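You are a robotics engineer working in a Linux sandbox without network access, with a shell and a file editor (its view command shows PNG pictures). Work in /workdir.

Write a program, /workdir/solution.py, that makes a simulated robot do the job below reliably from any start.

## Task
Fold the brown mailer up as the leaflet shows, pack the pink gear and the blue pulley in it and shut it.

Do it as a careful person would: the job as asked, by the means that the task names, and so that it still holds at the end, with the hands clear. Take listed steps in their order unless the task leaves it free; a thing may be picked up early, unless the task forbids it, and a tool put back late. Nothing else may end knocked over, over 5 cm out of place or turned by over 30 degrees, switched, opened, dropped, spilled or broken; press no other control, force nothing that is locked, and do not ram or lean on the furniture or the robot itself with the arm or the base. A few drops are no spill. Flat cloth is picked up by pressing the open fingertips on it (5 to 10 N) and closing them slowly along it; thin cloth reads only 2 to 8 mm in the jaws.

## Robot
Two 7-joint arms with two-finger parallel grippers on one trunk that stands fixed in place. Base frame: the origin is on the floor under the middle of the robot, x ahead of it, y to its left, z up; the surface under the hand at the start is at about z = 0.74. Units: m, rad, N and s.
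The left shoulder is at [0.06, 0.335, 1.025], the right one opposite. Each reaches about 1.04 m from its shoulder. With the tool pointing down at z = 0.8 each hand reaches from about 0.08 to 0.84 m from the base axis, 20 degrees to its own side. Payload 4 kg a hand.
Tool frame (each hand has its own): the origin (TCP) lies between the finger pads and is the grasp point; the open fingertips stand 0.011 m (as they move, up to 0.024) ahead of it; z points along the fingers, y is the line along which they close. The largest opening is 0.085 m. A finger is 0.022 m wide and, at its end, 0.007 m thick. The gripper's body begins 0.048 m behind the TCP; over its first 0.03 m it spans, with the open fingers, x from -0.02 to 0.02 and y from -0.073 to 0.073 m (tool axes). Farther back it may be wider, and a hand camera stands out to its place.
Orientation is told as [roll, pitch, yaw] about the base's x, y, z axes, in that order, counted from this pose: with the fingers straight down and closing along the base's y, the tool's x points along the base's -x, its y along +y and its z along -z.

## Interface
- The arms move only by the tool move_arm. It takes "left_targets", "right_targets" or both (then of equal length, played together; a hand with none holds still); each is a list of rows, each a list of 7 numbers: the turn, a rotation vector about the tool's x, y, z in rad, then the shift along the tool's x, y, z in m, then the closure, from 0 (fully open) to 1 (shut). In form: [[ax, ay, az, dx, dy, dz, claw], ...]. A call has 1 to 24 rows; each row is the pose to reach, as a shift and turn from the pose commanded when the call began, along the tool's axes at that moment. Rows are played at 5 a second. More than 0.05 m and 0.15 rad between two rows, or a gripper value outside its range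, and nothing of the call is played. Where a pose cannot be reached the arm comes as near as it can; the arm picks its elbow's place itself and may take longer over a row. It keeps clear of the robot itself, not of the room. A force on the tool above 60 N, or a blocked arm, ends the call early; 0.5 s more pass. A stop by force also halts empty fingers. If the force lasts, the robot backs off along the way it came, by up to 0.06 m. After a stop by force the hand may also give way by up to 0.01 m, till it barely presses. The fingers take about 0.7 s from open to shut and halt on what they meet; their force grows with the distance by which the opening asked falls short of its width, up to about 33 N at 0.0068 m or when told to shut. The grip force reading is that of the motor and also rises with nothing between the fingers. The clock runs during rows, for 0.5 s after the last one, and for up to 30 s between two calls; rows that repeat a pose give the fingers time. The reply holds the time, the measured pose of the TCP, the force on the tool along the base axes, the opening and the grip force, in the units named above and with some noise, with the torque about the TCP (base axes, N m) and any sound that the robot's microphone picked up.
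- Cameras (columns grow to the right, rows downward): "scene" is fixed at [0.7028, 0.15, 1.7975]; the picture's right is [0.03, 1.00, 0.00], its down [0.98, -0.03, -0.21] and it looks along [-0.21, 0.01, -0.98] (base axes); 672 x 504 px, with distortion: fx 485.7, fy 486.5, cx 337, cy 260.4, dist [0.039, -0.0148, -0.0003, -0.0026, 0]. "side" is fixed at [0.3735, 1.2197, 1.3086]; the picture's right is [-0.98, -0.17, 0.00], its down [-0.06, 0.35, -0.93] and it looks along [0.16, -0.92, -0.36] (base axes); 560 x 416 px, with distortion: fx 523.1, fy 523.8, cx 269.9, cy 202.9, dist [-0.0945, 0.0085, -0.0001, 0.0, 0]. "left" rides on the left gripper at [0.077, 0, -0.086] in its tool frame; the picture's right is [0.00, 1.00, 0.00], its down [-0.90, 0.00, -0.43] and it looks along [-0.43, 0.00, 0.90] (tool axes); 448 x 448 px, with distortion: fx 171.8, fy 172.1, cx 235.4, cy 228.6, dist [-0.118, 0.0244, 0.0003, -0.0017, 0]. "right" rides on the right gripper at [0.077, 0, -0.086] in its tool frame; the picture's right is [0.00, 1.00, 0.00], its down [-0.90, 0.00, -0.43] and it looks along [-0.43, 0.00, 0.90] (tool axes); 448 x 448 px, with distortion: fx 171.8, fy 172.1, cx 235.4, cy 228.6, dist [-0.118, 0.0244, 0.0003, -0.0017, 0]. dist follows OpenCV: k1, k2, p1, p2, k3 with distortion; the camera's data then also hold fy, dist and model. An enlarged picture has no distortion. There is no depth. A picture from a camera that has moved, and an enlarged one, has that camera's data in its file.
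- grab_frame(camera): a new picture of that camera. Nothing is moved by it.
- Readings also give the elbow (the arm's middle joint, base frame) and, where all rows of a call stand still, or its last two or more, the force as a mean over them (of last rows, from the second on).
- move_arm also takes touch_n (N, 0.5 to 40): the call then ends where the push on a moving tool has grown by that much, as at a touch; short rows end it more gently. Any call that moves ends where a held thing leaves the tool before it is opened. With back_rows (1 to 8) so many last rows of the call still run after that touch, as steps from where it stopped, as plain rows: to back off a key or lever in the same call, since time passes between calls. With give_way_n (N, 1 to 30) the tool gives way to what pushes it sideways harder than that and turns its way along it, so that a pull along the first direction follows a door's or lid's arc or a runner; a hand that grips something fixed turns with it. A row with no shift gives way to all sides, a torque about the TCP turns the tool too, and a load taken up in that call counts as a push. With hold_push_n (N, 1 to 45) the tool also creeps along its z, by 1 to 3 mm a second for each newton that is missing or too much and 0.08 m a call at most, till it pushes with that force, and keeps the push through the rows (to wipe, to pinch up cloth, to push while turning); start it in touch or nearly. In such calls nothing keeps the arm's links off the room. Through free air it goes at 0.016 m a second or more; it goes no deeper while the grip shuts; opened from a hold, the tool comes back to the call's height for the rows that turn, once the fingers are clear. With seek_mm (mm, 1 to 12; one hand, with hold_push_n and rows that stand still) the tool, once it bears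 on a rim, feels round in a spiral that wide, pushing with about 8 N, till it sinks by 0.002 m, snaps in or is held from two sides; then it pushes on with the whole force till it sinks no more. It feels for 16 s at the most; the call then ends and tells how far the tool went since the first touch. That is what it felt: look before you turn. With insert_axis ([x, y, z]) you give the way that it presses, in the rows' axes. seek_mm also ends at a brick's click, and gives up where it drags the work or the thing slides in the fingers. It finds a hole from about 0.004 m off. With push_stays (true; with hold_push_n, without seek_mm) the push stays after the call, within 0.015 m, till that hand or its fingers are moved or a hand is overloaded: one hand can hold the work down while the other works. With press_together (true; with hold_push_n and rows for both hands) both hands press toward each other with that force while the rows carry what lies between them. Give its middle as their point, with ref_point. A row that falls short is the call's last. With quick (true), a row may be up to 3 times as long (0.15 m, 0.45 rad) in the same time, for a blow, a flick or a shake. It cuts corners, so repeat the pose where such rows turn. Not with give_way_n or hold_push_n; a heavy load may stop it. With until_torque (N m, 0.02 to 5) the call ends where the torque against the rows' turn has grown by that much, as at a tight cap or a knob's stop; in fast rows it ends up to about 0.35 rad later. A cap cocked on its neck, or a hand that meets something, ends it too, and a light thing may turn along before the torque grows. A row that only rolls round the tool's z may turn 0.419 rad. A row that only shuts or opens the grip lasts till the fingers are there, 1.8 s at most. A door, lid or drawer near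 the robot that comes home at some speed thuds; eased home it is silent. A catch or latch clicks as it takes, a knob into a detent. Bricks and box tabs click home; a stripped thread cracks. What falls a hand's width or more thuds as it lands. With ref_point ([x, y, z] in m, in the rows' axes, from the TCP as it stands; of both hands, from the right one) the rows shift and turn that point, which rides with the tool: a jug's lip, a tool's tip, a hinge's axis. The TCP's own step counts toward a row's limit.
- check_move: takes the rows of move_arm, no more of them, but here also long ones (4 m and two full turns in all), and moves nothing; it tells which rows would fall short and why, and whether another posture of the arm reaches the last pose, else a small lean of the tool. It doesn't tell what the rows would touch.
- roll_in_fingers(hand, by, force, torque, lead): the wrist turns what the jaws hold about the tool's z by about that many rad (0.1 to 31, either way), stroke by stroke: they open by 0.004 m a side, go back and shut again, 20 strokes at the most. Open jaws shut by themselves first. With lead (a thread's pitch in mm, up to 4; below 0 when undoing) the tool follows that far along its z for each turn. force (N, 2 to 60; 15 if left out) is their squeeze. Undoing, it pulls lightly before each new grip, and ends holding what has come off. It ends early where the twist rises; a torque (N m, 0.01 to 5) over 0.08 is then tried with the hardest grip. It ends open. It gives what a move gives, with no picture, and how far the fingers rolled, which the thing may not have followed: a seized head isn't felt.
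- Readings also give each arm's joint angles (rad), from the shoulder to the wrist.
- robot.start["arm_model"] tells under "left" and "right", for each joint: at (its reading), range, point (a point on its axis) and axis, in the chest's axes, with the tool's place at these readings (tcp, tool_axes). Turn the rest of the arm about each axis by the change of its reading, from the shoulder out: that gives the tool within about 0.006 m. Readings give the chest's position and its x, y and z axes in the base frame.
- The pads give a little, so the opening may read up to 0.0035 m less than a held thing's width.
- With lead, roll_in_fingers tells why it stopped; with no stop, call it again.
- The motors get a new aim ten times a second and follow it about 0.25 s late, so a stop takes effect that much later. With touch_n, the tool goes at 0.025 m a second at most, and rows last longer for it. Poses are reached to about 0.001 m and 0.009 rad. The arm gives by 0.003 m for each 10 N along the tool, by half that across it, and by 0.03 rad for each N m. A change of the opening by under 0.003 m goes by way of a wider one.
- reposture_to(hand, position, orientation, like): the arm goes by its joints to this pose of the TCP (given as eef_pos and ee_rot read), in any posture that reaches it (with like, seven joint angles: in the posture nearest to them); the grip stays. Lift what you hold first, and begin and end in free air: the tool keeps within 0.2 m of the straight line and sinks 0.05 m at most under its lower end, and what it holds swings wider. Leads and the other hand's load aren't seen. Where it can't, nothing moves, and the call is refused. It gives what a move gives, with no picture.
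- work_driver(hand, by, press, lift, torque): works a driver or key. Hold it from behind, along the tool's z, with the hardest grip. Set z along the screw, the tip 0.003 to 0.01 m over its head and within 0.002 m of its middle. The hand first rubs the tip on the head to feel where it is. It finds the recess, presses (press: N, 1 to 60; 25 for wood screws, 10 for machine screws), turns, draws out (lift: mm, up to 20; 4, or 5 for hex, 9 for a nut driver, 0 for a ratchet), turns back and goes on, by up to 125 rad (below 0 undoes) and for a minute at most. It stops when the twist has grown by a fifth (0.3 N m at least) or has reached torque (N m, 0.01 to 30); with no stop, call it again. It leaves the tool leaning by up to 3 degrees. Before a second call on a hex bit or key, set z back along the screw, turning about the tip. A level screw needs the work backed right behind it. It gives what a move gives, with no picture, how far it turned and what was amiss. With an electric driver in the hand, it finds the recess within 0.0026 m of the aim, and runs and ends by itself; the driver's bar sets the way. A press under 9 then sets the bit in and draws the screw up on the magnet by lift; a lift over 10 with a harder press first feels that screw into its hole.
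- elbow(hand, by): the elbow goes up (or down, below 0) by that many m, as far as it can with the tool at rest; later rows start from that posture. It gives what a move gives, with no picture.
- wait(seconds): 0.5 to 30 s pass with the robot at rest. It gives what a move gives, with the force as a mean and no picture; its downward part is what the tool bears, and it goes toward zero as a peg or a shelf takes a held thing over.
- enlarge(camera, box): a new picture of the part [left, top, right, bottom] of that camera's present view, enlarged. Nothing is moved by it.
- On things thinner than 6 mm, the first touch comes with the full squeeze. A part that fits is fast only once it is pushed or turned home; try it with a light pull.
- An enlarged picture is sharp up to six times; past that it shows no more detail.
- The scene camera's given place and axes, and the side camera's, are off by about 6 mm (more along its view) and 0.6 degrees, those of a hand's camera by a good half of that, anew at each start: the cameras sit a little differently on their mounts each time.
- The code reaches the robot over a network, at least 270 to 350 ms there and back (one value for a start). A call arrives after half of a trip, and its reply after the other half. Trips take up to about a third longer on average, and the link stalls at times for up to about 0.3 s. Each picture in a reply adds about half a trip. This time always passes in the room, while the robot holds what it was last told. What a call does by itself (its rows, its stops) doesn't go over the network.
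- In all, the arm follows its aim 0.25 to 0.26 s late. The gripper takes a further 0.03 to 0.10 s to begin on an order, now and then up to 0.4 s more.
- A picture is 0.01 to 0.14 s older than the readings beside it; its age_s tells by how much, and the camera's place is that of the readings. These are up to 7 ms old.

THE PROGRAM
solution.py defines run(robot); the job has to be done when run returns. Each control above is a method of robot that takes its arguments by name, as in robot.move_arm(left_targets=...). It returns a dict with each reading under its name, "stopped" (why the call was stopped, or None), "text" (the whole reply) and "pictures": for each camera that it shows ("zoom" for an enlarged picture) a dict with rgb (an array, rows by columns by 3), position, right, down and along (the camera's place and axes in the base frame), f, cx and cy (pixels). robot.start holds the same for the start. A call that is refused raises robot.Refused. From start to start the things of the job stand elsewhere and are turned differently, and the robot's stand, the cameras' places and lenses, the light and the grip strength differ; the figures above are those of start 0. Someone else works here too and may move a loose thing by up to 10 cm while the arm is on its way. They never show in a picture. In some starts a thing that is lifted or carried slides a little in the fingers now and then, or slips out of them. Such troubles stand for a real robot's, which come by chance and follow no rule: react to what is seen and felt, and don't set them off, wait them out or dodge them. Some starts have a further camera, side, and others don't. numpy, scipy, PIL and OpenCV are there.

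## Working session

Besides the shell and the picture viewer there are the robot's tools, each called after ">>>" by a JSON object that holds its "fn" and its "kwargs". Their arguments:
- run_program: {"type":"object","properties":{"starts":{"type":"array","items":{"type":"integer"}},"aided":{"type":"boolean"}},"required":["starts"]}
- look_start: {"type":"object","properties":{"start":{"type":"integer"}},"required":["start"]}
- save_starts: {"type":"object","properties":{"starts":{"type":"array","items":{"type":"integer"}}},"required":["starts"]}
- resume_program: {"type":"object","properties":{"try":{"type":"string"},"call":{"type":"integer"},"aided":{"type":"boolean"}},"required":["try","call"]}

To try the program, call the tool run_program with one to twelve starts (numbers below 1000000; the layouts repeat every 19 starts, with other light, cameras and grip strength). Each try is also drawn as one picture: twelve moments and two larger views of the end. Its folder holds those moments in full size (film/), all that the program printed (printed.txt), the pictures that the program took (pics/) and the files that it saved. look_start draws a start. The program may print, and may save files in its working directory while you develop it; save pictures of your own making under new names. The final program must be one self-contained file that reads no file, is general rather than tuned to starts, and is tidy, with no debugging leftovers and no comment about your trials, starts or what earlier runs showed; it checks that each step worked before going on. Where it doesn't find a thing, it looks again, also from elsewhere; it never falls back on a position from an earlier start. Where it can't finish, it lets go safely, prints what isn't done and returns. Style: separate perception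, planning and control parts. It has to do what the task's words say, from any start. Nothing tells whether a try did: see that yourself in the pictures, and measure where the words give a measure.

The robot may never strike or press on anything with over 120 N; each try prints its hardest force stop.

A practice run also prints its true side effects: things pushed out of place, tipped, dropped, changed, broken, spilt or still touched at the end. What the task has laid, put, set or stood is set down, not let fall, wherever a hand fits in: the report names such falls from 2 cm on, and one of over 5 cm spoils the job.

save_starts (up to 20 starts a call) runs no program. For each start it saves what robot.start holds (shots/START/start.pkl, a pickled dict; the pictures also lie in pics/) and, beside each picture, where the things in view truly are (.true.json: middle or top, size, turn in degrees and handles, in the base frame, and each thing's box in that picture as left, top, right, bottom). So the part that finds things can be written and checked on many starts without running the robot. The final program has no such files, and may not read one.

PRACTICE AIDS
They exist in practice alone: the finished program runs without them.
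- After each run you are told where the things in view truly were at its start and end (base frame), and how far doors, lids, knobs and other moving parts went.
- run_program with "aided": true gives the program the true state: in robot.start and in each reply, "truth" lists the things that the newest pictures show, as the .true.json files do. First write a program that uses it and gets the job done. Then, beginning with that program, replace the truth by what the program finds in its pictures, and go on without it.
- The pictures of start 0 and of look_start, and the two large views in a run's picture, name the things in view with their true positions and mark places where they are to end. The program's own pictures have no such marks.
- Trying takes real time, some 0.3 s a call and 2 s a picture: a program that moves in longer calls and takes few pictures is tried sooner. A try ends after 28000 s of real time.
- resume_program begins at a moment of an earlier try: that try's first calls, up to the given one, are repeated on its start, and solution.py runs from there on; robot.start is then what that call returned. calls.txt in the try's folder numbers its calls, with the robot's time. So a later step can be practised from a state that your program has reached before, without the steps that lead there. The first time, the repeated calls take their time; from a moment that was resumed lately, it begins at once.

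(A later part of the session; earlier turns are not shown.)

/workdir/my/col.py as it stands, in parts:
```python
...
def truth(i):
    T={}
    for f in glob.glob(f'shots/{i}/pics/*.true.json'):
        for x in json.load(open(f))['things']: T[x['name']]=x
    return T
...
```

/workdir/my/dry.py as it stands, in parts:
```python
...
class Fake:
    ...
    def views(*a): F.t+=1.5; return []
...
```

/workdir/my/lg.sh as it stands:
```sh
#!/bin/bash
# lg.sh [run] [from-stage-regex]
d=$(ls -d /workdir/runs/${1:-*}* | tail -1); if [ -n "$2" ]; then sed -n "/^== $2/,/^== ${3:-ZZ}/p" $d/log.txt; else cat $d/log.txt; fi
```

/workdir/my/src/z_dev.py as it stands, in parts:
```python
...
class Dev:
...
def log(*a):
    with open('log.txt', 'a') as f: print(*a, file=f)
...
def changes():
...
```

>>> {"fn": "run_program", "kwargs": {"starts": [38003,57004,76005,95006,114007,133008,152009,171010,190011]}}

```text
start 38003: the program ran to its end; ended at 751 s after 427 calls; force stops 0; side effects: none; picture: runs/070_start38003/film.png
truly, at the start (base frame, m): brown mailer middle [0.488, -0.082, 0.741], turned -58.0 degrees; pink gear middle [0.369, 0.232, 0.748], turned 98.0 degrees; brown mailer inside top [0.491, -0.08, 0.743], turned -58.0 degrees; blue pulley middle [0.483, -0.364, 0.748], turned 163.0 degrees; brown mailer right front ear middle [0.477, -0.216, 0.741], turned to -0.0 degrees (shut 90.0, open 0.0); brown mailer right outer wall middle [0.551, -0.183, 0.741], turned to -0.0 degrees (shut 90.0, open 0.0); brown mailer right wall top middle [0.57, -0.212, 0.741], turned to -0.0 degrees (shut 90.0, open 0.0); brown mailer right inner wall middle [0.587, -0.239, 0.741], turned to -0.0 degrees (shut 90.0, open 0.0); brown mailer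 front wall middle [0.419, -0.126, 0.741], turned to 0.0 degrees (shut 90.0, open 0.0); brown mailer right back ear middle [0.613, -0.13, 0.741], turned to 0.0 degrees (shut 90.0, open 0.0); brown mailer left back ear middle [0.499, 0.052, 0.741], turned to 0.0 degrees (shut 90.0, open 0.0); brown mailer left wall top middle [0.406, 0.047, 0.741], turned to -0.0 degrees (shut 90.0, open 0.0); brown mailer left inner wall middle [0.389, 0.075, 0.741], turned to -0.0 degrees (shut 90.0, open 0.0); brown mailer left outer wall middle [0.424, 0.018, 0.741], turned to -0.0 degrees (shut 90.0, open 0.0); brown mailer back wall middle [0.557, -0.038, 0.741], turned to -0.0 degrees (shut 90.0, open 0.0); brown mailer left lid wing middle [0.572, 0.088, 0.741], turned to 0.0 degrees (shut 90.0, open 0.0)
truly, at the end (base frame, m): brown mailer middle [0.469, -0.061, 0.741], turned -88.0 degrees; pink gear middle [0.488, -0.02, 0.751], turned 15.0 degrees; brown mailer inside top [0.473, -0.061, 0.743], turned -88.0 degrees; blue pulley middle [0.48, -0.092, 0.751], turned -160.0 degrees; heat sink middle [0.42, 0.285, 0.746], turned -85.0 degrees; cooling fan middle [0.345, 0.315, 0.75], turned -100.0 degrees; heat sink middle [0.42, 0.345, 0.746], turned -98.0 degrees; heat sink middle [0.48, 0.285, 0.746], turned -93.0 degrees; heat sink middle [0.48, 0.345, 0.746], turned -76.0 degrees; humidity meter middle [0.38, -0.49, 0.748], turned -90.0 degrees; wireless module middle [0.545, 0.345, 0.746], turned -83.0 degrees; refill coil middle [0.53, -0.505, 0.761], turned -90.0 degrees; brown mailer right wall top middle [0.473, -0.146, 0.803], turned to 86.9 degrees (shut 90.0, open 0.0); desiccant pod middle [0.37, -0.58, 0.768], turned -90.0 degrees; brown mailer right front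 ear middle [0.44, -0.147, 0.773], turned to 89.4 degrees (shut 90.0, open 0.0); brown mailer right outer wall middle [0.473, -0.149, 0.772], turned to 89.5 degrees (shut 90.0, open 0.0)
truly, parts that move: brown mailer right front ear turns from 90 (shut) to 0 (open) degrees: -0 at the start, -33.4 to 143.5 on the way, 89.4 at the end; brown mailer right outer wall turns from 90 (shut) to 0 (open) degrees: -0 at the start, -4.3 to 90.4 on the way, 89.5 at the end; brown mailer right wall top turns from 90 (shut) to 0 (open) degrees: -0 at the start, -0 to 97.3 on the way, 86.9 at the end; brown mailer right inner wall turns from 90 (shut) to 0 (open) degrees: -0 at the start, -0 to 108.7 on the way, 92.4 at the end; brown mailer front wall turns from 90 (shut) to 0 (open) degrees: 0 at the start, 0 to 150.1 on the way, 83.1 at the end; brown mailer right back ear turns from 90 (shut) to 0 (open) degrees: 0 at the start, -1.1 to 149.4 on the way, 89.5 at the end; brown mailer left back ear turns from 90 (shut) to 0 (open) degrees: 0 at the start, 0 to 154 on the way, 89.5 at the end; brown mailer left wall top turns from 90 (shut) to 0 (open) degrees: -0 at the start, -0.4 to 97.6 on the way, 83.9 at the end
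Setback while trying to stand the front and back walls up: the fingers missed the back wall.
Setback while trying to stand the front and back walls up: an arm cannot follow its way.
Setback while letting go: an arm cannot follow its way.
Setback while letting go: an arm cannot follow its way.
Setback while letting go: an arm cannot follow its way.
finished

start 57004: the program ran to its end; ended at 674 s after 382 calls; force stops 0; side effects: none; picture: runs/070_start57004/film.png
truly, at the start (base frame, m): brown mailer middle [0.432, 0.0, 0.741], turned -79.0 degrees; pink gear middle [0.36, 0.316, 0.748], turned 160.0 degrees; brown mailer inside top [0.436, 0.001, 0.743], turned -79.0 degrees; blue pulley middle [0.333, -0.246, 0.748], turned 138.0 degrees; brown mailer right inner wall middle [0.467, -0.182, 0.741], turned to -0.0 degrees (shut 90.0, open 0.0); brown mailer right wall top middle [0.461, -0.15, 0.741], turned to -0.0 degrees (shut 90.0, open 0.0); refill coil middle [0.53, -0.355, 0.761], turned -90.0 degrees; brown mailer right outer wall middle [0.454, -0.117, 0.741], turned to -0.0 degrees (shut 90.0, open 0.0); brown mailer left back ear middle [0.49, 0.121, 0.741], turned to 0.0 degrees (shut 90.0, open 0.0); brown mailer right back ear middle [0.531, -0.09, 0.741], turned to 0.0 degrees (shut 90.0, open 0.0); brown mailer left inner wall middle [0.396, 0.183, 0.741], turned to -0.0 degrees (shut 90.0, open 0.0); brown mailer left lid wing middle [0.572, 0.129, 0.741], turned to 0.0 degrees (shut 90.0, open 0.0); brown mailer left wall top middle [0.403, 0.15, 0.741], turned to -0.0 degrees (shut 90.0, open 0.0); brown mailer left outer wall middle [0.409, 0.117, 0.741], turned to -0.0 degrees (shut 90.0, open 0.0);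 brown mailer right front ear middle [0.373, -0.121, 0.741], turned to -0.0 degrees (shut 90.0, open 0.0); humidity meter middle [0.38, -0.34, 0.748], turned -90.0 degrees
truly, at the end (base frame, m): brown mailer middle [0.469, 0.061, 0.741], turned -94.0 degrees; pink gear middle [0.49, 0.102, 0.751], turned 125.0 degrees; brown mailer inside top [0.473, 0.061, 0.743], turned -94.0 degrees; blue pulley middle [0.477, 0.032, 0.751], turned -10.0 degrees; humidity meter middle [0.38, -0.34, 0.748], turned -90.0 degrees; heat sink middle [0.42, 0.435, 0.746], turned -85.0 degrees; desiccant pod middle [0.37, -0.43, 0.768], turned -90.0 degrees; cooling fan middle [0.345, 0.465, 0.75], turned -100.0 degrees; heat sink middle [0.48, 0.435, 0.746], turned -93.0 degrees; refill coil middle [0.53, -0.355, 0.761], turned -90.0 degrees; heat sink middle [0.42, 0.495, 0.746], turned -98.0 degrees; heat sink middle [0.48, 0.495, 0.746], turned -76.0 degrees; brown mailer left wall top middle [0.476, 0.146, 0.803], turned to 87.2 degrees (shut 90.0, open 0.0); wireless module middle [0.545, 0.495, 0.746], turned -83.0 degrees; brown mailer left front ear middle [0.443, 0.149, 0.773], turned to 89.4 degrees (shut 90.0, open 0.0); brown mailer left outer wall middle [0.476, 0.15, 0.772], turned to 89.5 degrees (shut 90.0, open 0.0)
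truly, parts that move: brown mailer right inner wall turns from 90 (shut) to 0 (open) degrees: -0 at the start, -0.5 to 109.5 on the way, 95.6 at the end; brown mailer right wall top turns from 90 (shut) to 0 (open) degrees: -0 at the start, -0.4 to 97.4 on the way, 83.7 at the end; brown mailer right outer wall turns from 90 (shut) to 0 (open) degrees: -0 at the start, -2.8 to 90.4 on the way, 89.6 at the end; brown mailer left back ear turns from 90 (shut) to 0 (open) degrees: 0 at the start, 0 to 149.7 on the way, 89.5 at the end; brown mailer right back ear turns from 90 (shut) to 0 (open) degrees: 0 at the start, -0.6 to 148.5 on the way, 89.5 at the end; brown mailer left inner wall turns from 90 (shut) to 0 (open) degrees: -0 at the start, -0.5 to 109.3 on the way, 92.2 at the end; brown mailer left lid wing turns from 90 (shut) to 0 (open) degrees: 0 at the start, -0.6 to 156.8 on the way, 90 at the end; brown mailer left wall top turns from 90 (shut) to 0 (open) degrees: -0 at the start, -0.1 to 97.9 on the way, 87.2 at the end
finished

start 76005: the program ran to its end; ended at 632 s after 359 calls; force stops 0; side effects: none; picture: runs/070_start76005/film.png
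truly, at the start (base frame, m): brown mailer middle [0.45, -0.092, 0.741], turned 39.0 degrees; pink gear middle [0.381, 0.244, 0.748], turned -135.0 degrees; brown mailer inside top [0.447, -0.088, 0.743], turned 39.0 degrees; blue pulley middle [0.553, -0.294, 0.748], turned -2.0 degrees; brown mailer left front ear middle [0.416, -0.222, 0.741], turned to -0.0 degrees (shut 90.0, open 0.0); brown mailer front wall middle [0.501, -0.155, 0.741], turned to 0.0 degrees (shut 90.0, open 0.0); brown mailer left outer wall middle [0.357, -0.166, 0.741], turned to -0.0 degrees (shut 90.0, open 0.0); brown mailer left wall top middle [0.33, -0.187, 0.741], turned to -0.0 degrees (shut 90.0, open 0.0); refill coil middle [0.48, -0.455, 0.761], turned -90.0 degrees; brown mailer right lid wing middle [0.426, 0.097, 0.741], turned to 0.0 degrees (shut 90.0, open 0.0); brown mailer left inner wall middle [0.304, -0.207, 0.741], turned to -0.0 degrees (shut 90.0, open 0.0); brown mailer right back ear middle [0.483, 0.038, 0.741], turned to 0.0 degrees (shut 90.0, open 0.0); brown mailer right front ear middle [0.584, -0.087, 0.741], turned to -0.0 degrees (shut 90.0, open 0.0); brown mailer lid middle [0.348, 0.035, 0.741], turned to -0.0 degrees (shut 90.0, open 0.0); brown mailer back wall middle [0.398, -0.027, 0.741], turned to -0.0 degrees (shut 90.0, open 0.0); brown mailer right outer wall middle [0.543, -0.017, 0.741], turned to -0.0 degrees (shut 90.0, open 0.0)
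truly, at the end (base frame, m): brown mailer middle [0.47, -0.062, 0.741], turned -89.0 degrees; pink gear middle [0.486, -0.021, 0.751], turned 167.0 degrees; brown mailer inside top [0.474, -0.061, 0.743], turned -89.0 degrees; blue pulley middle [0.484, -0.091, 0.751], turned -2.0 degrees; heat sink middle [0.43, 0.335, 0.746], turned -93.0 degrees; heat sink middle [0.37, 0.335, 0.746], turned -85.0 degrees; heat sink middle [0.43, 0.395, 0.746], turned -76.0 degrees; heat sink middle [0.37, 0.395, 0.746], turned -98.0 degrees; refill coil middle [0.48, -0.455, 0.761], turned -90.0 degrees; humidity meter middle [0.33, -0.44, 0.748], turned -90.0 degrees; cooling fan middle [0.295, 0.365, 0.75], turned -100.0 degrees; wireless module middle [0.495, 0.395, 0.746], turned -83.0 degrees; brown mailer right wall top middle [0.472, -0.147, 0.803], turned to 89.6 degrees (shut 90.0, open 0.0); desiccant pod middle [0.32, -0.53, 0.768], turned -90.0 degrees; brown mailer right front ear middle [0.443, -0.147, 0.771], turned to 89.4 degrees (shut 90.0, open 0.0); brown mailer right outer wall middle [0.473, -0.15, 0.772], turned to 89.5 degrees (shut 90.0, open 0.0)
truly, parts that move: brown mailer left front ear turns from 90 (shut) to 0 (open) degrees: -0 at the start, -27.8 to 139.9 on the way, 89.4 at the end; brown mailer front wall turns from 90 (shut) to 0 (open) degrees: 0 at the start, 0 to 148.7 on the way, 89.1 at the end; brown mailer left outer wall turns from 90 (shut) to 0 (open) degrees: -0 at the start, -0 to 90.4 on the way, 89.6 at the end; brown mailer left wall top turns from 90 (shut) to 0 (open) degrees: -0 at the start, -0 to 96.3 on the way, 83.8 at the end; brown mailer right lid wing turns from 90 (shut) to 0 (open) degrees: 0 at the start,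 -0.7 to 158.1 on the way, 90.7 at the end; brown mailer left inner wall turns from 90 (shut) to 0 (open) degrees: -0 at the start, -0.2 to 109.2 on the way, 95.5 at the end; brown mailer right back ear turns from 90 (shut) to 0 (open) degrees: 0 at the start, -1 to 151.5 on the way, 89.5 at the end; brown mailer right front ear turns from 90 (shut) to 0 (open) degrees: -0 at the start, -27.8 to 144.6 on the way, 89.4 at the end
finished

start 95006: the program ran to its end; ended at 666 s after 356 calls; force stops 0; side effects: none; picture: runs/070_start95006/film.png
truly, at the start (base frame, m): brown mailer middle [0.519, 0.026, 0.741], turned -161.0 degrees; pink gear middle [0.439, 0.256, 0.748], turned -23.0 degrees; brown mailer inside top [0.52, 0.022, 0.743], turned -161.0 degrees; blue pulley middle [0.599, -0.291, 0.748], turned 149.0 degrees; brown mailer front wall middle [0.492, 0.103, 0.741], turned to 0.0 degrees (shut 90.0, open 0.0); brown mailer left front ear middle [0.595, 0.137, 0.741], turned to -0.0 degrees (shut 90.0, open 0.0); heat sink middle [0.48, 0.385, 0.746], turned -93.0 degrees; brown mailer right back ear middle [0.443, -0.085, 0.741], turned to 0.0 degrees (shut 90.0, open 0.0); heat sink middle [0.42, 0.385, 0.746], turned -85.0 degrees; brown mailer right lid wing middle [0.477, -0.16, 0.741], turned to 0.0 degrees (shut 90.0, open 0.0); brown mailer right front ear middle [0.391, 0.068, 0.741], turned to -0.0 degrees (shut 90.0, open 0.0); brown mailer right outer wall middle [0.406, -0.012, 0.741], turned to -0.0 degrees (shut 90.0, open 0.0); brown mailer right wall top middle [0.374, -0.023, 0.741], turned to -0.0 degrees (shut 90.0, open 0.0); brown mailer lid middle [0.571, -0.128, 0.741], turned to -0.0 degrees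 (shut 90.0, open 0.0); brown mailer back wall middle [0.545, -0.052, 0.741], turned to -0.0 degrees (shut 90.0, open 0.0); brown mailer right inner wall middle [0.343, -0.034, 0.741], turned to -0.0 degrees (shut 90.0, open 0.0)
truly, at the end (base frame, m): brown mailer middle [0.472, 0.059, 0.741], turned -92.0 degrees; pink gear middle [0.491, 0.099, 0.751], turned -55.0 degrees; brown mailer inside top [0.476, 0.059, 0.743], turned -92.0 degrees; blue pulley middle [0.486, 0.028, 0.751], turned -121.0 degrees; heat sink middle [0.42, 0.385, 0.746], turned -85.0 degrees; humidity meter middle [0.38, -0.39, 0.748], turned -90.0 degrees; cooling fan middle [0.345, 0.415, 0.75], turned -100.0 degrees; heat sink middle [0.48, 0.385, 0.746], turned -93.0 degrees; heat sink middle [0.42, 0.445, 0.746], turned -98.0 degrees; desiccant pod middle [0.37, -0.48, 0.768], turned -90.0 degrees; refill coil middle [0.53, -0.405, 0.761], turned -90.0 degrees; brown mailer left wall top middle [0.475, 0.144, 0.803], turned to 84.7 degrees (shut 90.0, open 0.0); heat sink middle [0.48, 0.445, 0.746], turned -76.0 degrees; brown mailer left front ear middle [0.443, 0.145, 0.773], turned to 89.4 degrees (shut 90.0, open 0.0); brown mailer left outer wall middle [0.475, 0.147, 0.772], turned to 89.6 degrees (shut 90.0, open 0.0); brown mailer left lid wing middle [0.476, 0.136, 0.778], turned to 89.0 degrees (shut 90.0, open 0.0)
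truly, parts that move: brown mailer front wall turns from 90 (shut) to 0 (open) degrees: 0 at the start, 0 to 150.2 on the way, 84.2 at the end; brown mailer left front ear turns from 90 (shut) to 0 (open) degrees: -0 at the start, -34.5 to 142.3 on the way, 89.4 at the end; brown mailer right back ear turns from 90 (shut) to 0 (open) degrees: 0 at the start, 0 to 150.8 on the way, 89.5 at the end; brown mailer right lid wing turns from 90 (shut) to 0 (open) degrees: 0 at the start, 0 to 172 on the way, 103.2 at the end; brown mailer right front ear turns from 90 (shut) to 0 (open) degrees: -0 at the start, -34.5 to 139.8 on the way, 89.4 at the end; brown mailer right outer wall turns from 90 (shut) to 0 (open) degrees: -0 at the start, -1.1 to 90.4 on the way, 89.5 at the end; brown mailer right wall top turns from 90 (shut) to 0 (open) degrees: -0 at the start, -0.2 to 98.7 on the way, 89.2 at the end; brown mailer lid turns from 90 (shut) to 0 (open) degrees: -0 at the start, -0.1 to 91.4 on the way, 91.4 at the end
finished

start 114007: the program ran to its end; ended at 623 s after 354 calls; force stops 0; side effects: none; picture: runs/070_start114007/film.png
truly, at the start (base frame, m): brown mailer middle [0.617, 0.019, 0.741], turned -146.0 degrees; pink gear middle [0.475, 0.304, 0.748], turned 144.0 degrees; brown mailer inside top [0.619, 0.015, 0.743], turned -146.0 degrees; blue pulley middle [0.519, -0.222, 0.748], turned 173.0 degrees; brown mailer right lid wing middle [0.626, -0.172, 0.741], turned to 0.0 degrees (shut 90.0, open 0.0); brown mailer right back ear middle [0.573, -0.108, 0.741], turned to 0.0 degrees (shut 90.0, open 0.0); brown mailer right inner wall middle [0.463, -0.086, 0.741], turned to -0.0 degrees (shut 90.0, open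 0.0); humidity meter middle [0.43, -0.39, 0.748], turned -90.0 degrees; brown mailer right wall top middle [0.491, -0.067, 0.741], turned to -0.0 degrees (shut 90.0, open 0.0); refill coil middle [0.58, -0.405, 0.761], turned -90.0 degrees; brown mailer right outer wall middle [0.519, -0.048, 0.741], turned to -0.0 degrees (shut 90.0, open 0.0); desiccant pod middle [0.42, -0.48, 0.768], turned -90.0 degrees; brown mailer lid middle [0.708, -0.116, 0.741], turned to -0.0 degrees (shut 90.0, open 0.0); brown mailer back wall middle [0.663, -0.05, 0.741], turned to -0.0 degrees (shut 90.0, open 0.0); brown mailer right front ear middle [0.483, 0.025, 0.741], turned to -0.0 degrees (shut 90.0, open 0.0); brown mailer tuck flap middle [0.751, -0.18, 0.741], turned to -0.0 degrees (shut 90.0, open 0.0)
truly, at the end (base frame, m): brown mailer middle [0.468, 0.058, 0.741], turned -91.0 degrees; pink gear middle [0.484, 0.102, 0.751], turned 61.0 degrees; brown mailer inside top [0.472, 0.058, 0.743], turned -91.0 degrees; blue pulley middle [0.478, 0.028, 0.751], turned -141.0 degrees; humidity meter middle [0.43, -0.39, 0.748], turned -90.0 degrees; cooling fan middle [0.395, 0.415, 0.75], turned -100.0 degrees; heat sink middle [0.47, 0.385, 0.746], turned -85.0 degrees; desiccant pod middle [0.42, -0.48, 0.768], turned -90.0 degrees; brown mailer left wall top middle [0.47, 0.144, 0.803], turned to 85.1 degrees (shut 90.0, open 0.0); heat sink middle [0.47, 0.445, 0.746], turned -98.0 degrees; heat sink middle [0.53, 0.385, 0.746], turned -93.0 degrees; brown mailer left front ear middle [0.438, 0.144, 0.773], turned to 89.4 degrees (shut 90.0, open 0.0); brown mailer left outer wall middle [0.47, 0.147, 0.772], turned to 89.6 degrees (shut 90.0, open 0.0); heat sink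 middle [0.53, 0.445, 0.746], turned -76.0 degrees; brown mailer left lid wing middle [0.471, 0.136, 0.778], turned to 89.0 degrees (shut 90.0, open 0.0); brown mailer left inner wall middle [0.47, 0.14, 0.773], turned to 94.2 degrees (shut 90.0, open 0.0)
truly, parts that move: brown mailer right lid wing turns from 90 (shut) to 0 (open) degrees: 0 at the start, 0 to 172 on the way, 103.2 at the end; brown mailer right back ear turns from 90 (shut) to 0 (open) degrees: 0 at the start, 0 to 153.6 on the way, 89.5 at the end; brown mailer right inner wall turns from 90 (shut) to 0 (open) degrees: -0 at the start, -0.9 to 108.2 on the way, 90.5 at the end; brown mailer right wall top turns from 90 (shut) to 0 (open) degrees: -0 at the start, -0.4 to 97.9 on the way, 88.8 at the end; brown mailer right outer wall turns from 90 (shut) to 0 (open) degrees: -0 at the start, -0 to 90.5 on the way, 89.5 at the end; brown mailer lid turns from 90 (shut) to 0 (open) degrees: -0 at the start, -0 to 91.4 on the way, 91.4 at the end; brown mailer back wall turns from 90 (shut) to 0 (open) degrees: -0 at the start, -1.5 to 129.9 on the way, 91.3 at the end; brown mailer right front ear turns from 90 (shut) to 0 (open) degrees: -0 at the start, -31.4 to 140.3 on the way, 89.4 at the end
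finished

start 133008: the program ran to its end; ended at 695 s after 383 calls; force stops 2, the hardest at 60 N; side effects: none; picture: runs/070_start133008/film.png
truly, at the start (base frame, m): brown mailer middle [0.351, -0.033, 0.741], turned -54.0 degrees; pink gear middle [0.445, 0.259, 0.748], turned 57.0 degrees; brown mailer inside top [0.354, -0.03, 0.743], turned -54.0 degrees; blue pulley middle [0.495, -0.288, 0.748], turned 24.0 degrees; brown mailer tuck flap middle [0.544, 0.108, 0.741], turned to -0.0 degrees (shut 90.0, open 0.0); brown mailer left lid wing middle [0.424, 0.143, 0.741], turned to 0.0 degrees (shut 90.0, open 0.0); brown mailer right inner wall middle [0.46, -0.183, 0.741], turned to -0.0 degrees (shut 90.0, open 0.0); brown mailer lid middle [0.482, 0.063, 0.741], turned to -0.0 degrees (shut 90.0, open 0.0); brown mailer right wall top middle [0.441, -0.156, 0.741], turned to -0.0 degrees (shut 90.0, open 0.0); brown mailer right outer wall middle [0.421, -0.129, 0.741], turned to -0.0 degrees (shut 90.0, open 0.0); brown mailer left back ear middle [0.353, 0.102, 0.741], turned to 0.0 degrees (shut 90.0, open 0.0); brown mailer right back ear middle [0.479, -0.072, 0.741], turned to 0.0 degrees (shut 90.0, open 0.0); heat sink middle [0.43, 0.385, 0.746], turned -93.0 degrees; brown mailer right front ear middle [0.349, -0.167, 0.741], turned to -0.0 degrees (shut 90.0, open 0.0); brown mailer back wall middle [0.417, 0.016, 0.741], turned to -0.0 degrees (shut 90.0, open 0.0); refill coil middle [0.48, -0.405, 0.761], turned -90.0 degrees
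truly, at the end (base frame, m): brown mailer middle [0.465, 0.056, 0.741], turned -91.0 degrees; pink gear middle [0.484, 0.1, 0.751], turned 30.0 degrees; brown mailer inside top [0.469, 0.056, 0.743], turned -91.0 degrees; blue pulley middle [0.476, 0.028, 0.751], turned 115.0 degrees; heat sink middle [0.43, 0.385, 0.746], turned -93.0 degrees; heat sink middle [0.37, 0.385, 0.746], turned -85.0 degrees; refill coil middle [0.48, -0.405, 0.761], turned -90.0 degrees; humidity meter middle [0.33, -0.39, 0.748], turned -90.0 degrees; heat sink middle [0.43, 0.445, 0.746], turned -76.0 degrees; heat sink middle [0.37, 0.445, 0.746], turned -98.0 degrees; cooling fan middle [0.295, 0.415, 0.75], turned -100.0 degrees; brown mailer left wall top middle [0.467, 0.141, 0.803], turned to 87.2 degrees (shut 90.0, open 0.0); wireless module middle [0.495, 0.445, 0.746], turned -83.0 degrees; desiccant pod middle [0.32, -0.48, 0.768], turned -90.0 degrees; brown mailer left front ear middle [0.434, 0.142, 0.773], turned to 89.4 degrees (shut 90.0, open 0.0); brown mailer left outer wall middle [0.467, 0.145, 0.772], turned to 89.5 degrees (shut 90.0, open 0.0)
truly, parts that move: brown mailer tuck flap turns from 90 (shut) to 0 (open) degrees: -0 at the start, -0 to 108.1 on the way, 88 at the end; brown mailer left lid wing turns from 90 (shut) to 0 (open) degrees: 0 at the start, -0.4 to 155.2 on the way, 89.2 at the end; brown mailer right inner wall turns from 90 (shut) to 0 (open) degrees: -0 at the start, -1.4 to 105 on the way, 92 at the end; brown mailer lid turns from 90 (shut) to 0 (open) degrees: -0 at the start, -0 to 91.4 on the way, 91.4 at the end; brown mailer right wall top turns from 90 (shut) to 0 (open) degrees: -0 at the start, -0.8 to 98.3 on the way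, 87.3 at the end; brown mailer right outer wall turns from 90 (shut) to 0 (open) degrees: -0 at the start, -2.2 to 90.4 on the way, 89.5 at the end; brown mailer left back ear turns from 90 (shut) to 0 (open) degrees: 0 at the start, -0.3 to 149.2 on the way, 89.5 at the end; brown mailer right back ear turns from 90 (shut) to 0 (open) degrees: 0 at the start, -1.1 to 151.1 on the way, 89.5 at the end
Setback while trying to lay the blank ready: stopped in row 3 (right hand): the force on the tool passed its limit at 60 N (the readings are from after the stop); the commanded pose is now the measured one.
Setback while trying to lay the blank ready: stopped in row 3 (left hand): the force on the tool passed its limit at 60 N (the readings are from after the stop); the commanded pose is now the measured one.
finished

start 152009: the program ran to its end; ended at 677 s after 354 calls; force stops 0; side effects: none; picture: runs/070_start152009/film.png
truly, at the start (base frame, m): brown mailer middle [0.477, 0.092, 0.741], turned -165.0 degrees; pink gear middle [0.355, 0.247, 0.748], turned 118.0 degrees; brown mailer inside top [0.478, 0.088, 0.743], turned -165.0 degrees; blue pulley middle [0.609, -0.22, 0.748], turned 105.0 degrees; heat sink middle [0.42, 0.335, 0.746], turned -85.0 degrees; heat sink middle [0.48, 0.335, 0.746], turned -93.0 degrees; heat sink middle [0.42, 0.395, 0.746], turned -98.0 degrees; heat sink middle [0.48, 0.395, 0.746], turned -76.0 degrees; cooling fan middle [0.345, 0.365, 0.75], turned -100.0 degrees; wireless module middle [0.545, 0.395, 0.746], turned -83.0 degrees; brown mailer right lid wing middle [0.424, -0.091, 0.741], turned to 0.0 degrees (shut 90.0, open 0.0); brown mailer front wall middle [0.455, 0.171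, 0.741], turned to 0.0 degrees (shut 90.0, open 0.0); brown mailer tuck flap middle [0.54, -0.139, 0.741], turned to -0.0 degrees (shut 90.0, open 0.0); brown mailer lid middle [0.519, -0.065, 0.741], turned to -0.0 degrees (shut 90.0, open 0.0); brown mailer left front ear middle [0.559, 0.198, 0.741], turned to -0.0 degrees (shut 90.0, open 0.0); brown mailer right back ear middle [0.394, -0.014, 0.741], turned to 0.0 degrees (shut 90.0, open 0.0)
truly, at the end (base frame, m): brown mailer middle [0.465, -0.06, 0.741], turned -89.0 degrees; pink gear middle [0.486, -0.02, 0.751], turned 125.0 degrees; brown mailer inside top [0.469, -0.06, 0.743], turned -89.0 degrees; blue pulley middle [0.479, -0.091, 0.751], turned 141.0 degrees; heat sink middle [0.42, 0.335, 0.746], turned -85.0 degrees; cooling fan middle [0.345, 0.365, 0.75], turned -100.0 degrees; heat sink middle [0.48, 0.335, 0.746], turned -93.0 degrees; humidity meter middle [0.38, -0.44, 0.748], turned -90.0 degrees; heat sink middle [0.42, 0.395, 0.746], turned -98.0 degrees; heat sink middle [0.48, 0.395, 0.746], turned -76.0 degrees; brown mailer right wall top middle [0.467, -0.146, 0.803], turned to 86.7 degrees (shut 90.0, open 0.0); refill coil middle [0.53, -0.455, 0.761], turned -90.0 degrees; desiccant pod middle [0.37, -0.53, 0.768], turned -90.0 degrees; wireless module middle [0.545, 0.395, 0.746], turned -83.0 degrees; brown mailer right front ear middle [0.434, -0.146, 0.773], turned to 89.4 degrees (shut 90.0, open 0.0); brown mailer right outer wall middle [0.467, -0.149, 0.772], turned to 89.5 degrees (shut 90.0, open 0.0)
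truly, parts that move: brown mailer right lid wing turns from 90 (shut) to 0 (open) degrees: 0 at the start, -0.7 to 156.1 on the way, 90.1 at the end; brown mailer front wall turns from 90 (shut) to 0 (open) degrees: 0 at the start, 0 to 150.3 on the way, 83 at the end; brown mailer tuck flap turns from 90 (shut) to 0 (open) degrees: -0 at the start, -0 to 108.2 on the way, 88 at the end; brown mailer lid turns from 90 (shut) to 0 (open) degrees: -0 at the start, -0.1 to 91.4 on the way, 91.4 at the end; brown mailer left front ear turns from 90 (shut) to 0 (open) degrees: -0 at the start, -34.7 to 144.8 on the way, 89.4 at the end; brown mailer right back ear turns from 90 (shut) to 0 (open) degrees: 0 at the start, 0 to 149.3 on the way, 89.5 at the end; brown mailer right front ear turns from 90 (shut) to 0 (open) degrees: -0 at the start, -34.7 to 141.2 on the way, 89.4 at the end; brown mailer right outer wall turns from 90 (shut) to 0 (open) degrees: -0 at the start, -3.6 to 90.4 on the way, 89.5 at the end
finished

start 171010: the program ran to its end; ended at 687 s after 383 calls; force stops 0; side effects: none; picture: runs/070_start171010/film.png
truly, at the start (base frame, m): brown mailer middle [0.697, 0.01, 0.741], turned 126.0 degrees; pink gear middle [0.672, 0.27, 0.748], turned -151.0 degrees; brown mailer inside top [0.694, 0.008, 0.743], turned 126.0 degrees; blue pulley middle [0.664, -0.3, 0.748], turned -176.0 degrees; brown mailer tuck flap middle [0.503, -0.13, 0.741], turned to -0.0 degrees (shut 90.0, open 0.0); brown mailer lid middle [0.565, -0.085, 0.741], turned to -0.0 degrees (shut 90.0, open 0.0); brown mailer left lid wing middle [0.623, -0.166, 0.741], turned to 0.0 degrees (shut 90.0, open 0.0); brown mailer right lid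 wing middle [0.507, -0.005, 0.741], turned to 0.0 degrees (shut 90.0, open 0.0); brown mailer back wall middle [0.63, -0.038, 0.741], turned to -0.0 degrees (shut 90.0, open 0.0); brown mailer left back ear middle [0.695, -0.124, 0.741], turned to 0.0 degrees (shut 90.0, open 0.0); brown mailer right inner wall middle [0.588, 0.161, 0.741], turned to -0.0 degrees (shut 90.0, open 0.0); brown mailer right wall top middle [0.607, 0.134, 0.741], turned to -0.0 degrees (shut 90.0, open 0.0); humidity meter middle [0.63, -0.39, 0.748], turned -90.0 degrees; brown mailer right back ear middle [0.569, 0.05, 0.741], turned to 0.0 degrees (shut 90.0, open 0.0); brown mailer right outer wall middle [0.627, 0.106, 0.741], turned to -0.0 degrees (shut 90.0, open 0.0); brown mailer left outer wall middle [0.767, -0.086, 0.741], turned to -0.0 degrees (shut 90.0, open 0.0)
truly, at the end (base frame, m): brown mailer middle [0.62, 0.062, 0.741], turned -92.0 degrees; pink gear middle [0.638, 0.102, 0.751], turned -180.0 degrees; brown mailer inside top [0.624, 0.062, 0.743], turned -92.0 degrees; blue pulley middle [0.63, 0.032, 0.751], turned -90.0 degrees; cooling fan middle [0.595, 0.415, 0.75], turned -100.0 degrees; humidity meter middle [0.63, -0.39, 0.748], turned -90.0 degrees; brown mailer left front ear middle [0.59, 0.148, 0.773], turned to 89.4 degrees (shut 90.0, open 0.0); brown mailer left wall top middle [0.623, 0.147, 0.803], turned to 84.9 degrees (shut 90.0, open 0.0); desiccant pod middle [0.62, -0.48, 0.768], turned -90.0 degrees; brown mailer left outer wall middle [0.623, 0.151, 0.772], turned to 89.6 degrees (shut 90.0, open 0.0); brown mailer left inner wall middle [0.623, 0.144, 0.773], turned to 94.4 degrees (shut 90.0, open 0.0); brown mailer left lid wing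 middle [0.624, 0.139, 0.778], turned to 89.6 degrees (shut 90.0, open 0.0); heat sink middle [0.67, 0.385, 0.746], turned -85.0 degrees; heat sink middle [0.67, 0.445, 0.746], turned -98.0 degrees; brown mailer left back ear middle [0.651, 0.146, 0.77], turned to 89.5 degrees (shut 90.0, open 0.0); brown mailer front wall middle [0.564, 0.064, 0.771], turned to 82.8 degrees (shut 90.0, open 0.0)
truly, parts that move: brown mailer tuck flap turns from 90 (shut) to 0 (open) degrees: -0 at the start, -0 to 106.9 on the way, 88 at the end; brown mailer lid turns from 90 (shut) to 0 (open) degrees: -0 at the start, -0 to 91.4 on the way, 91.4 at the end; brown mailer left lid wing turns from 90 (shut) to 0 (open) degrees: 0 at the start, -0.3 to 155.9 on the way, 89.6 at the end; brown mailer right lid wing turns from 90 (shut) to 0 (open) degrees: 0 at the start, 0 to 172 on the way, 103.2 at the end; brown mailer back wall turns from 90 (shut) to 0 (open) degrees: -0 at the start, -0.9 to 130.4 on the way, 91.3 at the end; brown mailer left back ear turns from 90 (shut) to 0 (open) degrees: 0 at the start, -0.6 to 149.5 on the way, 89.5 at the end; brown mailer right inner wall turns from 90 (shut) to 0 (open) degrees: -0 at the start, -0.5 to 104.9 on the way, 95.6 at the end; brown mailer right wall top turns from 90 (shut) to 0 (open) degrees: -0 at the start, -0.1 to 98.2 on the way, 83.6 at the end
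finished

start 190011: the program ran to its end; ended at 683 s after 376 calls; force stops 0; side effects: none; picture: runs/070_start190011/film.png
truly, at the start (base frame, m): brown mailer middle [0.411, -0.061, 0.741], turned -100.0 degrees; pink gear middle [0.571, 0.196, 0.748], turned 41.0 degrees; brown mailer inside top [0.414, -0.062, 0.743], turned -100.0 degrees; blue pulley middle [0.483, -0.286, 0.748], turned 120.0 degrees; refill coil middle [0.48, -0.505, 0.761], turned -90.0 degrees; brown mailer right lid wing middle [0.553, -0.187, 0.741], turned to 0.0 degrees (shut 90.0, open 0.0); brown mailer left wall top middle [0.437, 0.09, 0.741], turned to -0.0 degrees (shut 90.0, open 0.0); brown mailer left inner wall middle [0.443, 0.122, 0.741], turned to -0.0 degrees (shut 90.0, open 0.0); brown mailer left outer wall middle [0.431, 0.056, 0.741], turned to -0.0 degrees (shut 90.0, open 0.0); brown mailer left back ear middle [0.509, 0.031, 0.741], turned to 0.0 degrees (shut 90.0, open 0.0); brown mailer right back ear middle [0.471, -0.181, 0.741], turned to 0.0 degrees (shut 90.0, open 0.0); brown mailer left front ear middle [0.35, 0.059, 0.741], turned to -0.0 degrees (shut 90.0, open 0.0); brown mailer right inner wall middle [0.378, -0.244, 0.741], turned to -0.0 degrees (shut 90.0, open 0.0); brown mailer right wall top middle [0.384, -0.211, 0.741], turned to -0.0 degrees (shut 90.0, open 0.0); brown mailer left lid wing middle [0.588, 0.009, 0.741], turned to 0.0 degrees (shut 90.0, open 0.0); brown mailer right outer wall middle [0.39, -0.178, 0.741], turned to -0.0 degrees (shut 90.0, open 0.0)
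truly, at the end (base frame, m): brown mailer middle [0.466, -0.06, 0.741], turned -89.0 degrees; pink gear middle [0.486, -0.019, 0.751], turned 48.0 degrees; brown mailer inside top [0.47, -0.06, 0.743], turned -89.0 degrees; blue pulley middle [0.478, -0.09, 0.751], turned 153.0 degrees; heat sink middle [0.43, 0.285, 0.746], turned -93.0 degrees; heat sink middle [0.37, 0.285, 0.746], turned -85.0 degrees; heat sink middle [0.43, 0.345, 0.746], turned -76.0 degrees; heat sink middle [0.37, 0.345, 0.746], turned -98.0 degrees; cooling fan middle [0.295, 0.315, 0.75], turned -100.0 degrees; wireless module middle [0.495, 0.345, 0.746], turned -83.0 degrees; refill coil middle [0.48, -0.505, 0.761], turned -90.0 degrees; humidity meter middle [0.33, -0.49, 0.748], turned -90.0 degrees; brown mailer right wall top middle [0.468, -0.146, 0.803], turned to 85.8 degrees (shut 90.0, open 0.0); desiccant pod middle [0.32, -0.58, 0.768], turned -90.0 degrees; brown mailer right front ear middle [0.435, -0.146, 0.773], turned to 89.4 degrees (shut 90.0, open 0.0); brown mailer right outer wall middle [0.468, -0.149, 0.772], turned to 89.6 degrees (shut 90.0, open 0.0)
truly, parts that move: brown mailer right lid wing turns from 90 (shut) to 0 (open) degrees: 0 at the start, -0.8 to 154.6 on the way, 89 at the end; brown mailer left wall top turns from 90 (shut) to 0 (open) degrees: -0 at the start, -0 to 97.6 on the way, 86.9 at the end; brown mailer left inner wall turns from 90 (shut) to 0 (open) degrees: -0 at the start, -0.3 to 106.9 on the way, 92.4 at the end; brown mailer left outer wall turns from 90 (shut) to 0 (open) degrees: -0 at the start, -3.8 to 90.2 on the way, 89.5 at the end; brown mailer left back ear turns from 90 (shut) to 0 (open) degrees: 0 at the start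, -0.8 to 152.2 on the way, 89.5 at the end; brown mailer right back ear turns from 90 (shut) to 0 (open) degrees: 0 at the start, 0 to 146.1 on the way, 89.5 at the end; brown mailer left front ear turns from 90 (shut) to 0 (open) degrees: -0 at the start, -34.5 to 142.1 on the way, 89.4 at the end; brown mailer right inner wall turns from 90 (shut) to 0 (open) degrees: -0 at the start, -0.4 to 108.8 on the way, 93.5 at the end
finished
```

```bash
cd /workdir/my && ./lg.sh 070_start133008 1 2 | cut -c1-150 | grep -v "park\|reposture\|withdraw"; echo; ./lg.sh 070_start38003 2 4 | cut -c1-210
```

```text
== 1 lay the blank ready call 6 t=7 first=1 pose [350 -32 740 -54] mat[452 12 740]
9 FIT lay_ready:238 ag1.00 shift[-0.1 0 0]  |
30 lay_ready:252 l[-59 79 74] r[55 -3 75]
33 FIT lay_ready:253 ag0.93 shift[-0.6 0.2 -0.2]  |
34 lay_ready:256 l[-59 79 20] r[57 -3 19]
35 lay_ready:257 l[-61 81 4]F[-1 -1 8] r[56 -6 4]F[1 0 8]
  note: stopped in row 3 (right hand): the force on the tool passed its limit at 60 N (the readings are from after the stop); the commanded pose is no
36 lay_ready:259 l[-58 95 6] r[59 10 6]F[0 0 4]w14.2
!! SETBACK stopped in row 3 (right hand): the force on the tool passed its limit at 60 N (the readings are from after the stop); the commanded pose is
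45 FIT lay_ready:238 ag0.99 shift[2.7 14.2 -1.1]  |
52 lay_ready:252 l[-59 77 77] r[57 -3 76]
55 FIT lay_ready:253 ag0.94 shift[-0.6 -0.1 -0.1]  |
56 lay_ready:256 l[-60 79 21] r[58 -5 20]
57 lay_ready:257 l[-62 79 4]F[-1 0 8] r[57 -4 4]F[0 -2 10]
  note: stopped in row 3 (left hand): the force on the tool passed its limit at 60 N (the readings are from after the stop); the commanded pose is now
58 lay_ready:259 l[-61 86 6] r[59 2 5]F[1 -1 3]
!! SETBACK stopped in row 3 (left hand): the force on the tool passed its limit at 60 N (the readings are from after the stop); the commanded pose is 
67 FIT lay_ready:238 ag1.00 shift[1.9 8.1 0.5]  |
74 lay_ready:252 l[-96 168 75] r[98 -78 77]
77 FIT lay_ready:253 ag0.98 shift[-0.6 0.3 0]  |
78 lay_ready:256 l[-96 166 21] r[98 -76 22]
79 lay_ready:257 l[-98 166 4]F[1 1 6] r[98 -76 4]F[1 -1 5]
80 lay_ready:257 l[-98 166 4]F[-1 -1 7] r[98 -76 4]F[1 -1 8]
81 lay_ready:259 l[-153 101 4]F[0 2 7] r[151 32 4]F[0 -4 8]
82 lay_ready:260 l[-154 99 76] r[150 35 75]
85 FIT lay_ready:262 ag1.00 shift[-2.1 -5.6 -1.5]  |
== 2 lift the front wall call 85 t=105 first=1 pose [397 -31 740 -26] mat[452 12 740]

== 2 lift the front wall call 53 t=63 first=1 pose [453 -124 740 -26] mat[500 -84 740]
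58 lift_fron:278>hover:119 l[32 7 94] r[27 -146 110]
61 FIT lift_fron:278>hover:120 ag0.97 shift[0.5 0.3 0]  |
64 FIT lift_fron:279>calibrate:153 ag0.99 shift[-0.4 -0.2 0.1]  |
65 lift_fron:283 l[31 7 21] r[27 -134 8]
66 lift_fron:284 l[31 8 7]F[-3 4 20]
67 lift_fron:284 l[31 7 7]F[-2 3 24]
68 lift_fron:285>feel_mat:301 lF[-3 4 24] r[27 -131 0]F[0 0 5]
69 lift_fron:287>pry:309 lF[-1 3 23] r[27 -131 0]F[0 -1 2]
70 lift_fron:287>pry:312 lF[-2 3 24] r[27 -123 0]F[2 -13 3]
71 lift_fron:287>pry:320 lF[-1 3 24] r[26 -115 30]F[-1 -14 2]
72 lift_fron:289 lF[-2 4 24] r[26 -131 6]
73 lift_fron:291>pry:309 lF[-3 3 24] r[26 -131 1]
74 lift_fron:291>pry:312 lF[-3 4 24] r[26 -122 0]F[1 -9 2]
75 lift_fron:291>pry:320 lF[-2 4 23] r[26 -100 28]F[0 -5 0]j56=0.3,0.12
76 lift_fron:292 lF[-2 4 25] r[27 -42 34]F[0 -3 1]j56=0.3,-0.01
78 lift_fron:294 lF[-2 4 24] r[28 -91 27]j56=0.4,0.01
79 lift_fron:295 l[32 7 94] r[27 -139 103]
82 FIT lift_fron:296>gauge:113 ag1.00 shift[0.3 0.4 -0.2] front=63 |
== 3 stand the front and back walls up call 82 t=110 first=1 pose [453 -124 740 -26] mat[500 -84 740]
83 stand_fro:326>stand_by:82 r[152 -436 250]w60.0
84 stand_fro:328>hover:119 l[-50 -99 96]w36.0
87 FIT stand_fro:328>hover:120 ag1.00 shift[0 -0.6 0.1]  |
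88 stand_fro:330>pinch:48 l[-49 -93 84]w36.0
89 stand_fro:330>pinch:49 l[-45 -65 30]w36.0
90 stand_fro:330>pinch:52 l[-44 -66 31]w2.6
92 raise_bac:346>stand_fro:332 l[-45 -26 23]F[0 -3 21]w6.0
94 raise_bac:346>stand_fro:336 l[-45 -52 34]F[-1 1 4]w3.0
95 raise_bac:348 l[-103 40 34]F[1 -2 3]w3.1
96 raise_bac:350 r[201 -24 150]
99 FIT raise_bac:351 ag0.99 shift[-0.4 -0.2 -0.1] lfront ear=-13 rfront ear=-13 |
101 raise_bac:359 l[-55 -55 54]w2.9 r[155 132 123]w40.3
102 raise_bac:360>pinch:48 r[115 114 72]w40.3
103 raise_bac:360>pinch:49 r[58 85 56]w40.3
104 raise_bac:360>pinch:52 r[58 85 56]
!! SETBACK the fingers missed the back wall
105 let_go:74>release:60 l[-56 -55 54]w70.6
106 let_go:74>release:62 l[-94 -70 157]w70.6
107 withdraw:615>stand_by:82 l[-376 -32 249]w60.8
108 reposture left [-0.81 0.32 -1.19 1.83 0.32 1.21 2.50] [0.1 -0.3 -0.6]
109 let_go:74>release:60 r[59 86 56]w32.0
110 let_go:74>release:62 r[155 132 83]w32.0
112 withdraw:615>stand_by:82 r[284 -30 251]w63.0
113 reposture right [-1.15 0.57 -1.56 1.82 0.59 1.36 2.42] [-0.1 -0.7 0.3]
114 stand_fro:326>stand_by:82 r[493 -29 250]w60.2
115 stand_fro:328>hover:119 l[-44 -55 108]w36.5
118 FIT stand_fro:328>hover:120 ag1.00 shift[-10.0 4.3 1.8] front=82 rfront ear=-14 |
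119 stand_fro:328>hover:119 l[-45 -55 108]w36.5
122 FIT stand_fro:328>hover:120 ag1.00 shift[-0.1 0.1 0]  |
123 stand_fro:330>pinch:48 l[-45 -63 92]w36.5
124 stand_fro:330>pinch:49 l[-44 -56 32]w36.5
125 stand_fro:330>pinch:52 l[-45 -55 32]w2.9
  note: left hand out of reach, approached as far as the arm can: row 17 (row 17: joint 6 at its end (1 is at the shoulder); short by 0.003 m and 0.035 rad)
  note: left hand out of reach, approached as far as the arm can: row 1 (row 1: joint 6 at its end (1 is at the shoulder); short by 0.004 m and 0.052 rad)
  note: left hand out of reach, approached as far as the arm can: row 1 (row 1: joint 6 at its end (1 is at the shoulder); short by 0.004 m and 0.052 rad)
  note: left hand out of reach, approached as far as the arm can: row 1 (row 1: joint 6 at its end (1 is at the shoulder); short by 0.004 m and 0.052 rad)
  note: left hand out of reach, approached as far as the arm can: row 1 (row 1: joint 6 at its end (1 is at the shoulder); short by 0.004 m and 0.052 rad)
  note: left hand out of reach, approached as far as the arm can: row 1 (row 1: joint 6 at its end (1 is at the shoulder); short by 0.006 m and 0.07 rad)
  note: left hand out of reach, approached as far as the arm can: row 1 (row 1: joint 6 at its end (1 is at the shoulder); short by 0.007 m and 0.07 rad)
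132 raise_bac:346>stand_fro:332 l[-48 -30 18]F[1 1 6]w3.1
!! SETBACK an arm cannot follow its way
133 let_go:74>release:60 l[-48 -32 20]F[-1 -3 12]w31.8
  note: left hand out of reach, approached as far as the arm can: row 1 (row 1: joint 6 at its end (1 is at the shoulder); short by 0.015 m and 0.0 rad)
  note: left hand out of reach, approached as far as the arm can: row 1 (row 1: joint 6 at its end (1 is at the shoulder); short by 0.015 m and 0.0 rad)
  note: left hand out of reach, approached as far as the arm can: row 1 (row 1: joint 6 at its end (1 is at the shoulder); short by 0.015 m and 0.0 rad)
  note: left hand out of reach, approached as far as the arm can: row 1 (row 1: joint 6 at its end (1 is at the shoulder); short by 0.014 m and 0.0 rad)
  note: left hand out of reach, approached as far as the arm can: row 1 (row 1: joint 6 at its end (1 is at the shoulder); short by 0.013 m and 0.0 rad)
  note: left hand out of reach, approached as far as the arm can: row 1 (row 1: joint 6 at its end (1 is at the shoulder); short by 0.013 m and 0.017 rad)
  note: left hand out of reach, approached as far as the arm can: row 1 (row 1: joint 6 at its end (1 is at the shoulder); short by 0.013 m and 0.017 rad)
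140 let_go:74>release:62 l[-51 -19 27]w32.2
141 withdraw:615>stand_by:82 r[292 -42 251]w60.2
142 reposture right [-1.15 0.57 -1.56 1.82 0.59 1.35 2.42] [0.1 0.1 -0.2]
  note: left hand out of reach, approached as far as the arm can: row 1 (row 1: joint 6 at its end (1 is at the shoulder); short by 0.012 m and 0.0 rad)
  note: left hand out of reach, approached as far as the arm can: row 1 (row 1: joint 6 at its end (1 is at the shoulder); short by 0.012 m and 0.0 rad)
  note: left hand out of reach, approached as far as the arm can: row 1 (row 1: joint 6 at its end (1 is at the shoulder); short by 0.011 m and 0.0 rad)
  note: left hand out of reach, approached as far as the arm can: row 1 (row 1: joint 6 at its end (1 is at the shoulder); short by 0.01 m and 0.0 rad)
  note: left hand out of reach, approached as far as the arm can: row 1 (row 1: joint 6 at its end (1 is at the shoulder); short by 0.01 m and 0.0 rad)
  note: left hand out of reach, approached as far as the arm can: row 1 (row 1: joint 6 at its end (1 is at the shoulder); short by 0.01 m and 0.017 rad)
  note: left hand out of reach, approached as far as the arm can: row 1 (row 1: joint 6 at its end (1 is at the shoulder); short by 0.01 m and 0.017 rad)
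149 withdraw:613>let_go:76 l[-54 -9 37]w32.4
  note: left hand out of reach, approached as far as the arm can: row 1 (row 1: joint 6 at its end (1 is at the shoulder); short by 0.012 m and 0.0 rad)
  note: left hand out of reach, approached as far as the arm can: row 1 (row 1: joint 6 at its end (1 is at the shoulder); short by 0.012 m and 0.0 rad)
  note: left hand out of reach, approached as far as the arm can: row 1 (row 1: joint 6 at its end (1 is at the shoulder); short by 0.011 m and 0.0 rad)
  note: left hand out of reach, approached as far as the arm can: row 1 (row 1: joint 6 at its end (1 is at the shoulder); short by 0.01 m and 0.0 rad)
  note: left hand out of reach, approached as far as the arm can: row 1 (row 1: joint 6 at its end (1 is at the shoulder); short by 0.01 m and 0.0 rad)
  note: left hand out of reach, approached as far as the arm can: row 1 (row 1: joint 6 at its end (1 is at the shoulder); short by 0.01 m and 0.017 rad)
  note: left hand out of reach, approached as far as the arm can: row 1 (row 1: joint 6 at its end (1 is at the shoulder); short by 0.009 m and 0.017 rad)
156 withdraw:613>let_go:76 l[-58 2 48]w32.4
157 stand_fro:326>stand_by:82 r[503 -48 250]w60.2
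158 stand_fro:328>hover:119 l[-45 -66 108]w36.2
161 FIT stand_fro:328>hover:120 ag0.99 shift[-11.5 39.4 -5.3] front=85 rfront ear=-12 |
162 stand_fro:328>hover:119 l[-46 -66 108]w36.2
165 FIT stand_fro:328>hover:120 ag1.00 shift[0.2 -0.3 0] front=83 lfront ear=-12 |
166 stand_fro:330>pinch:48 l[-46 -62 93]w36.2
167 stand_fro:330>pinch:49 l[-45 -56 33]w36.2
168 stand_fro:330>pinch:52 l[-46 -55 33]w2.7
169 raise_bac:346>stand_fro:336 l[-45 -52 33]F[0 0 5]w2.7
170 raise_bac:348 l[-46 -51 33]F[0 -1 6]w2.7
171 raise_bac:350 lF[1 -1 4] r[200 -25 150]
174 FIT raise_bac:351 ag0.97 shift[1.9 0.1 -0.2] lfront ear=-13 rfront ear=-14 |
176 raise_bac:359 l[-58 -54 54]w2.7 r[153 132 123]w40.2
177 raise_bac:360>pinch:48 r[115 112 72]w40.2
178 raise_bac:360>pinch:49 r[58 85 55]w39.6
179 raise_bac:360>pinch:52 r[58 86 55]w2.7
180 raise_bac:361 l[-47 -53 33]F[-3 -1 4]w2.7 r[65 66 31]F[2 1 2]w3.2
181 raise_bac:363 lF[-3 0 4] r[65 54 35]F[2 2 1]w3.0
182 raise_bac:365>release:60 l[-46 -53 32]w32.0
183 raise_bac:365>release:62 l[-47 -54 93]w32.0
184 raise_bac:366 l[-201 -23 150]
185 raise_bac:367 r[64 31 27]F[1 0 2]w3.1j56=0.5,0.03
187 raise_bac:369 r[65 54 35]w3.0
190 FIT raise_bac:372 ag0.99 shift[-2.7 1.4 -0.2] front=87 lfront ear=-15 |
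== 4 fold the first side call 190 t=309 first=1 pose [475 -64 740 -95] mat[500 -84 740]
```

```bash
cd /workdir/my && cat > c3.py <<'E'
job.eyes.views()
log({k:v for k,v in Dev.truth['brown mailer'].items() if k!='box'}); log(changes())
E
python3 build.py run=070_start38003 call=103 code=c3.py
```

```text
resume 070_start38003 call 103
```

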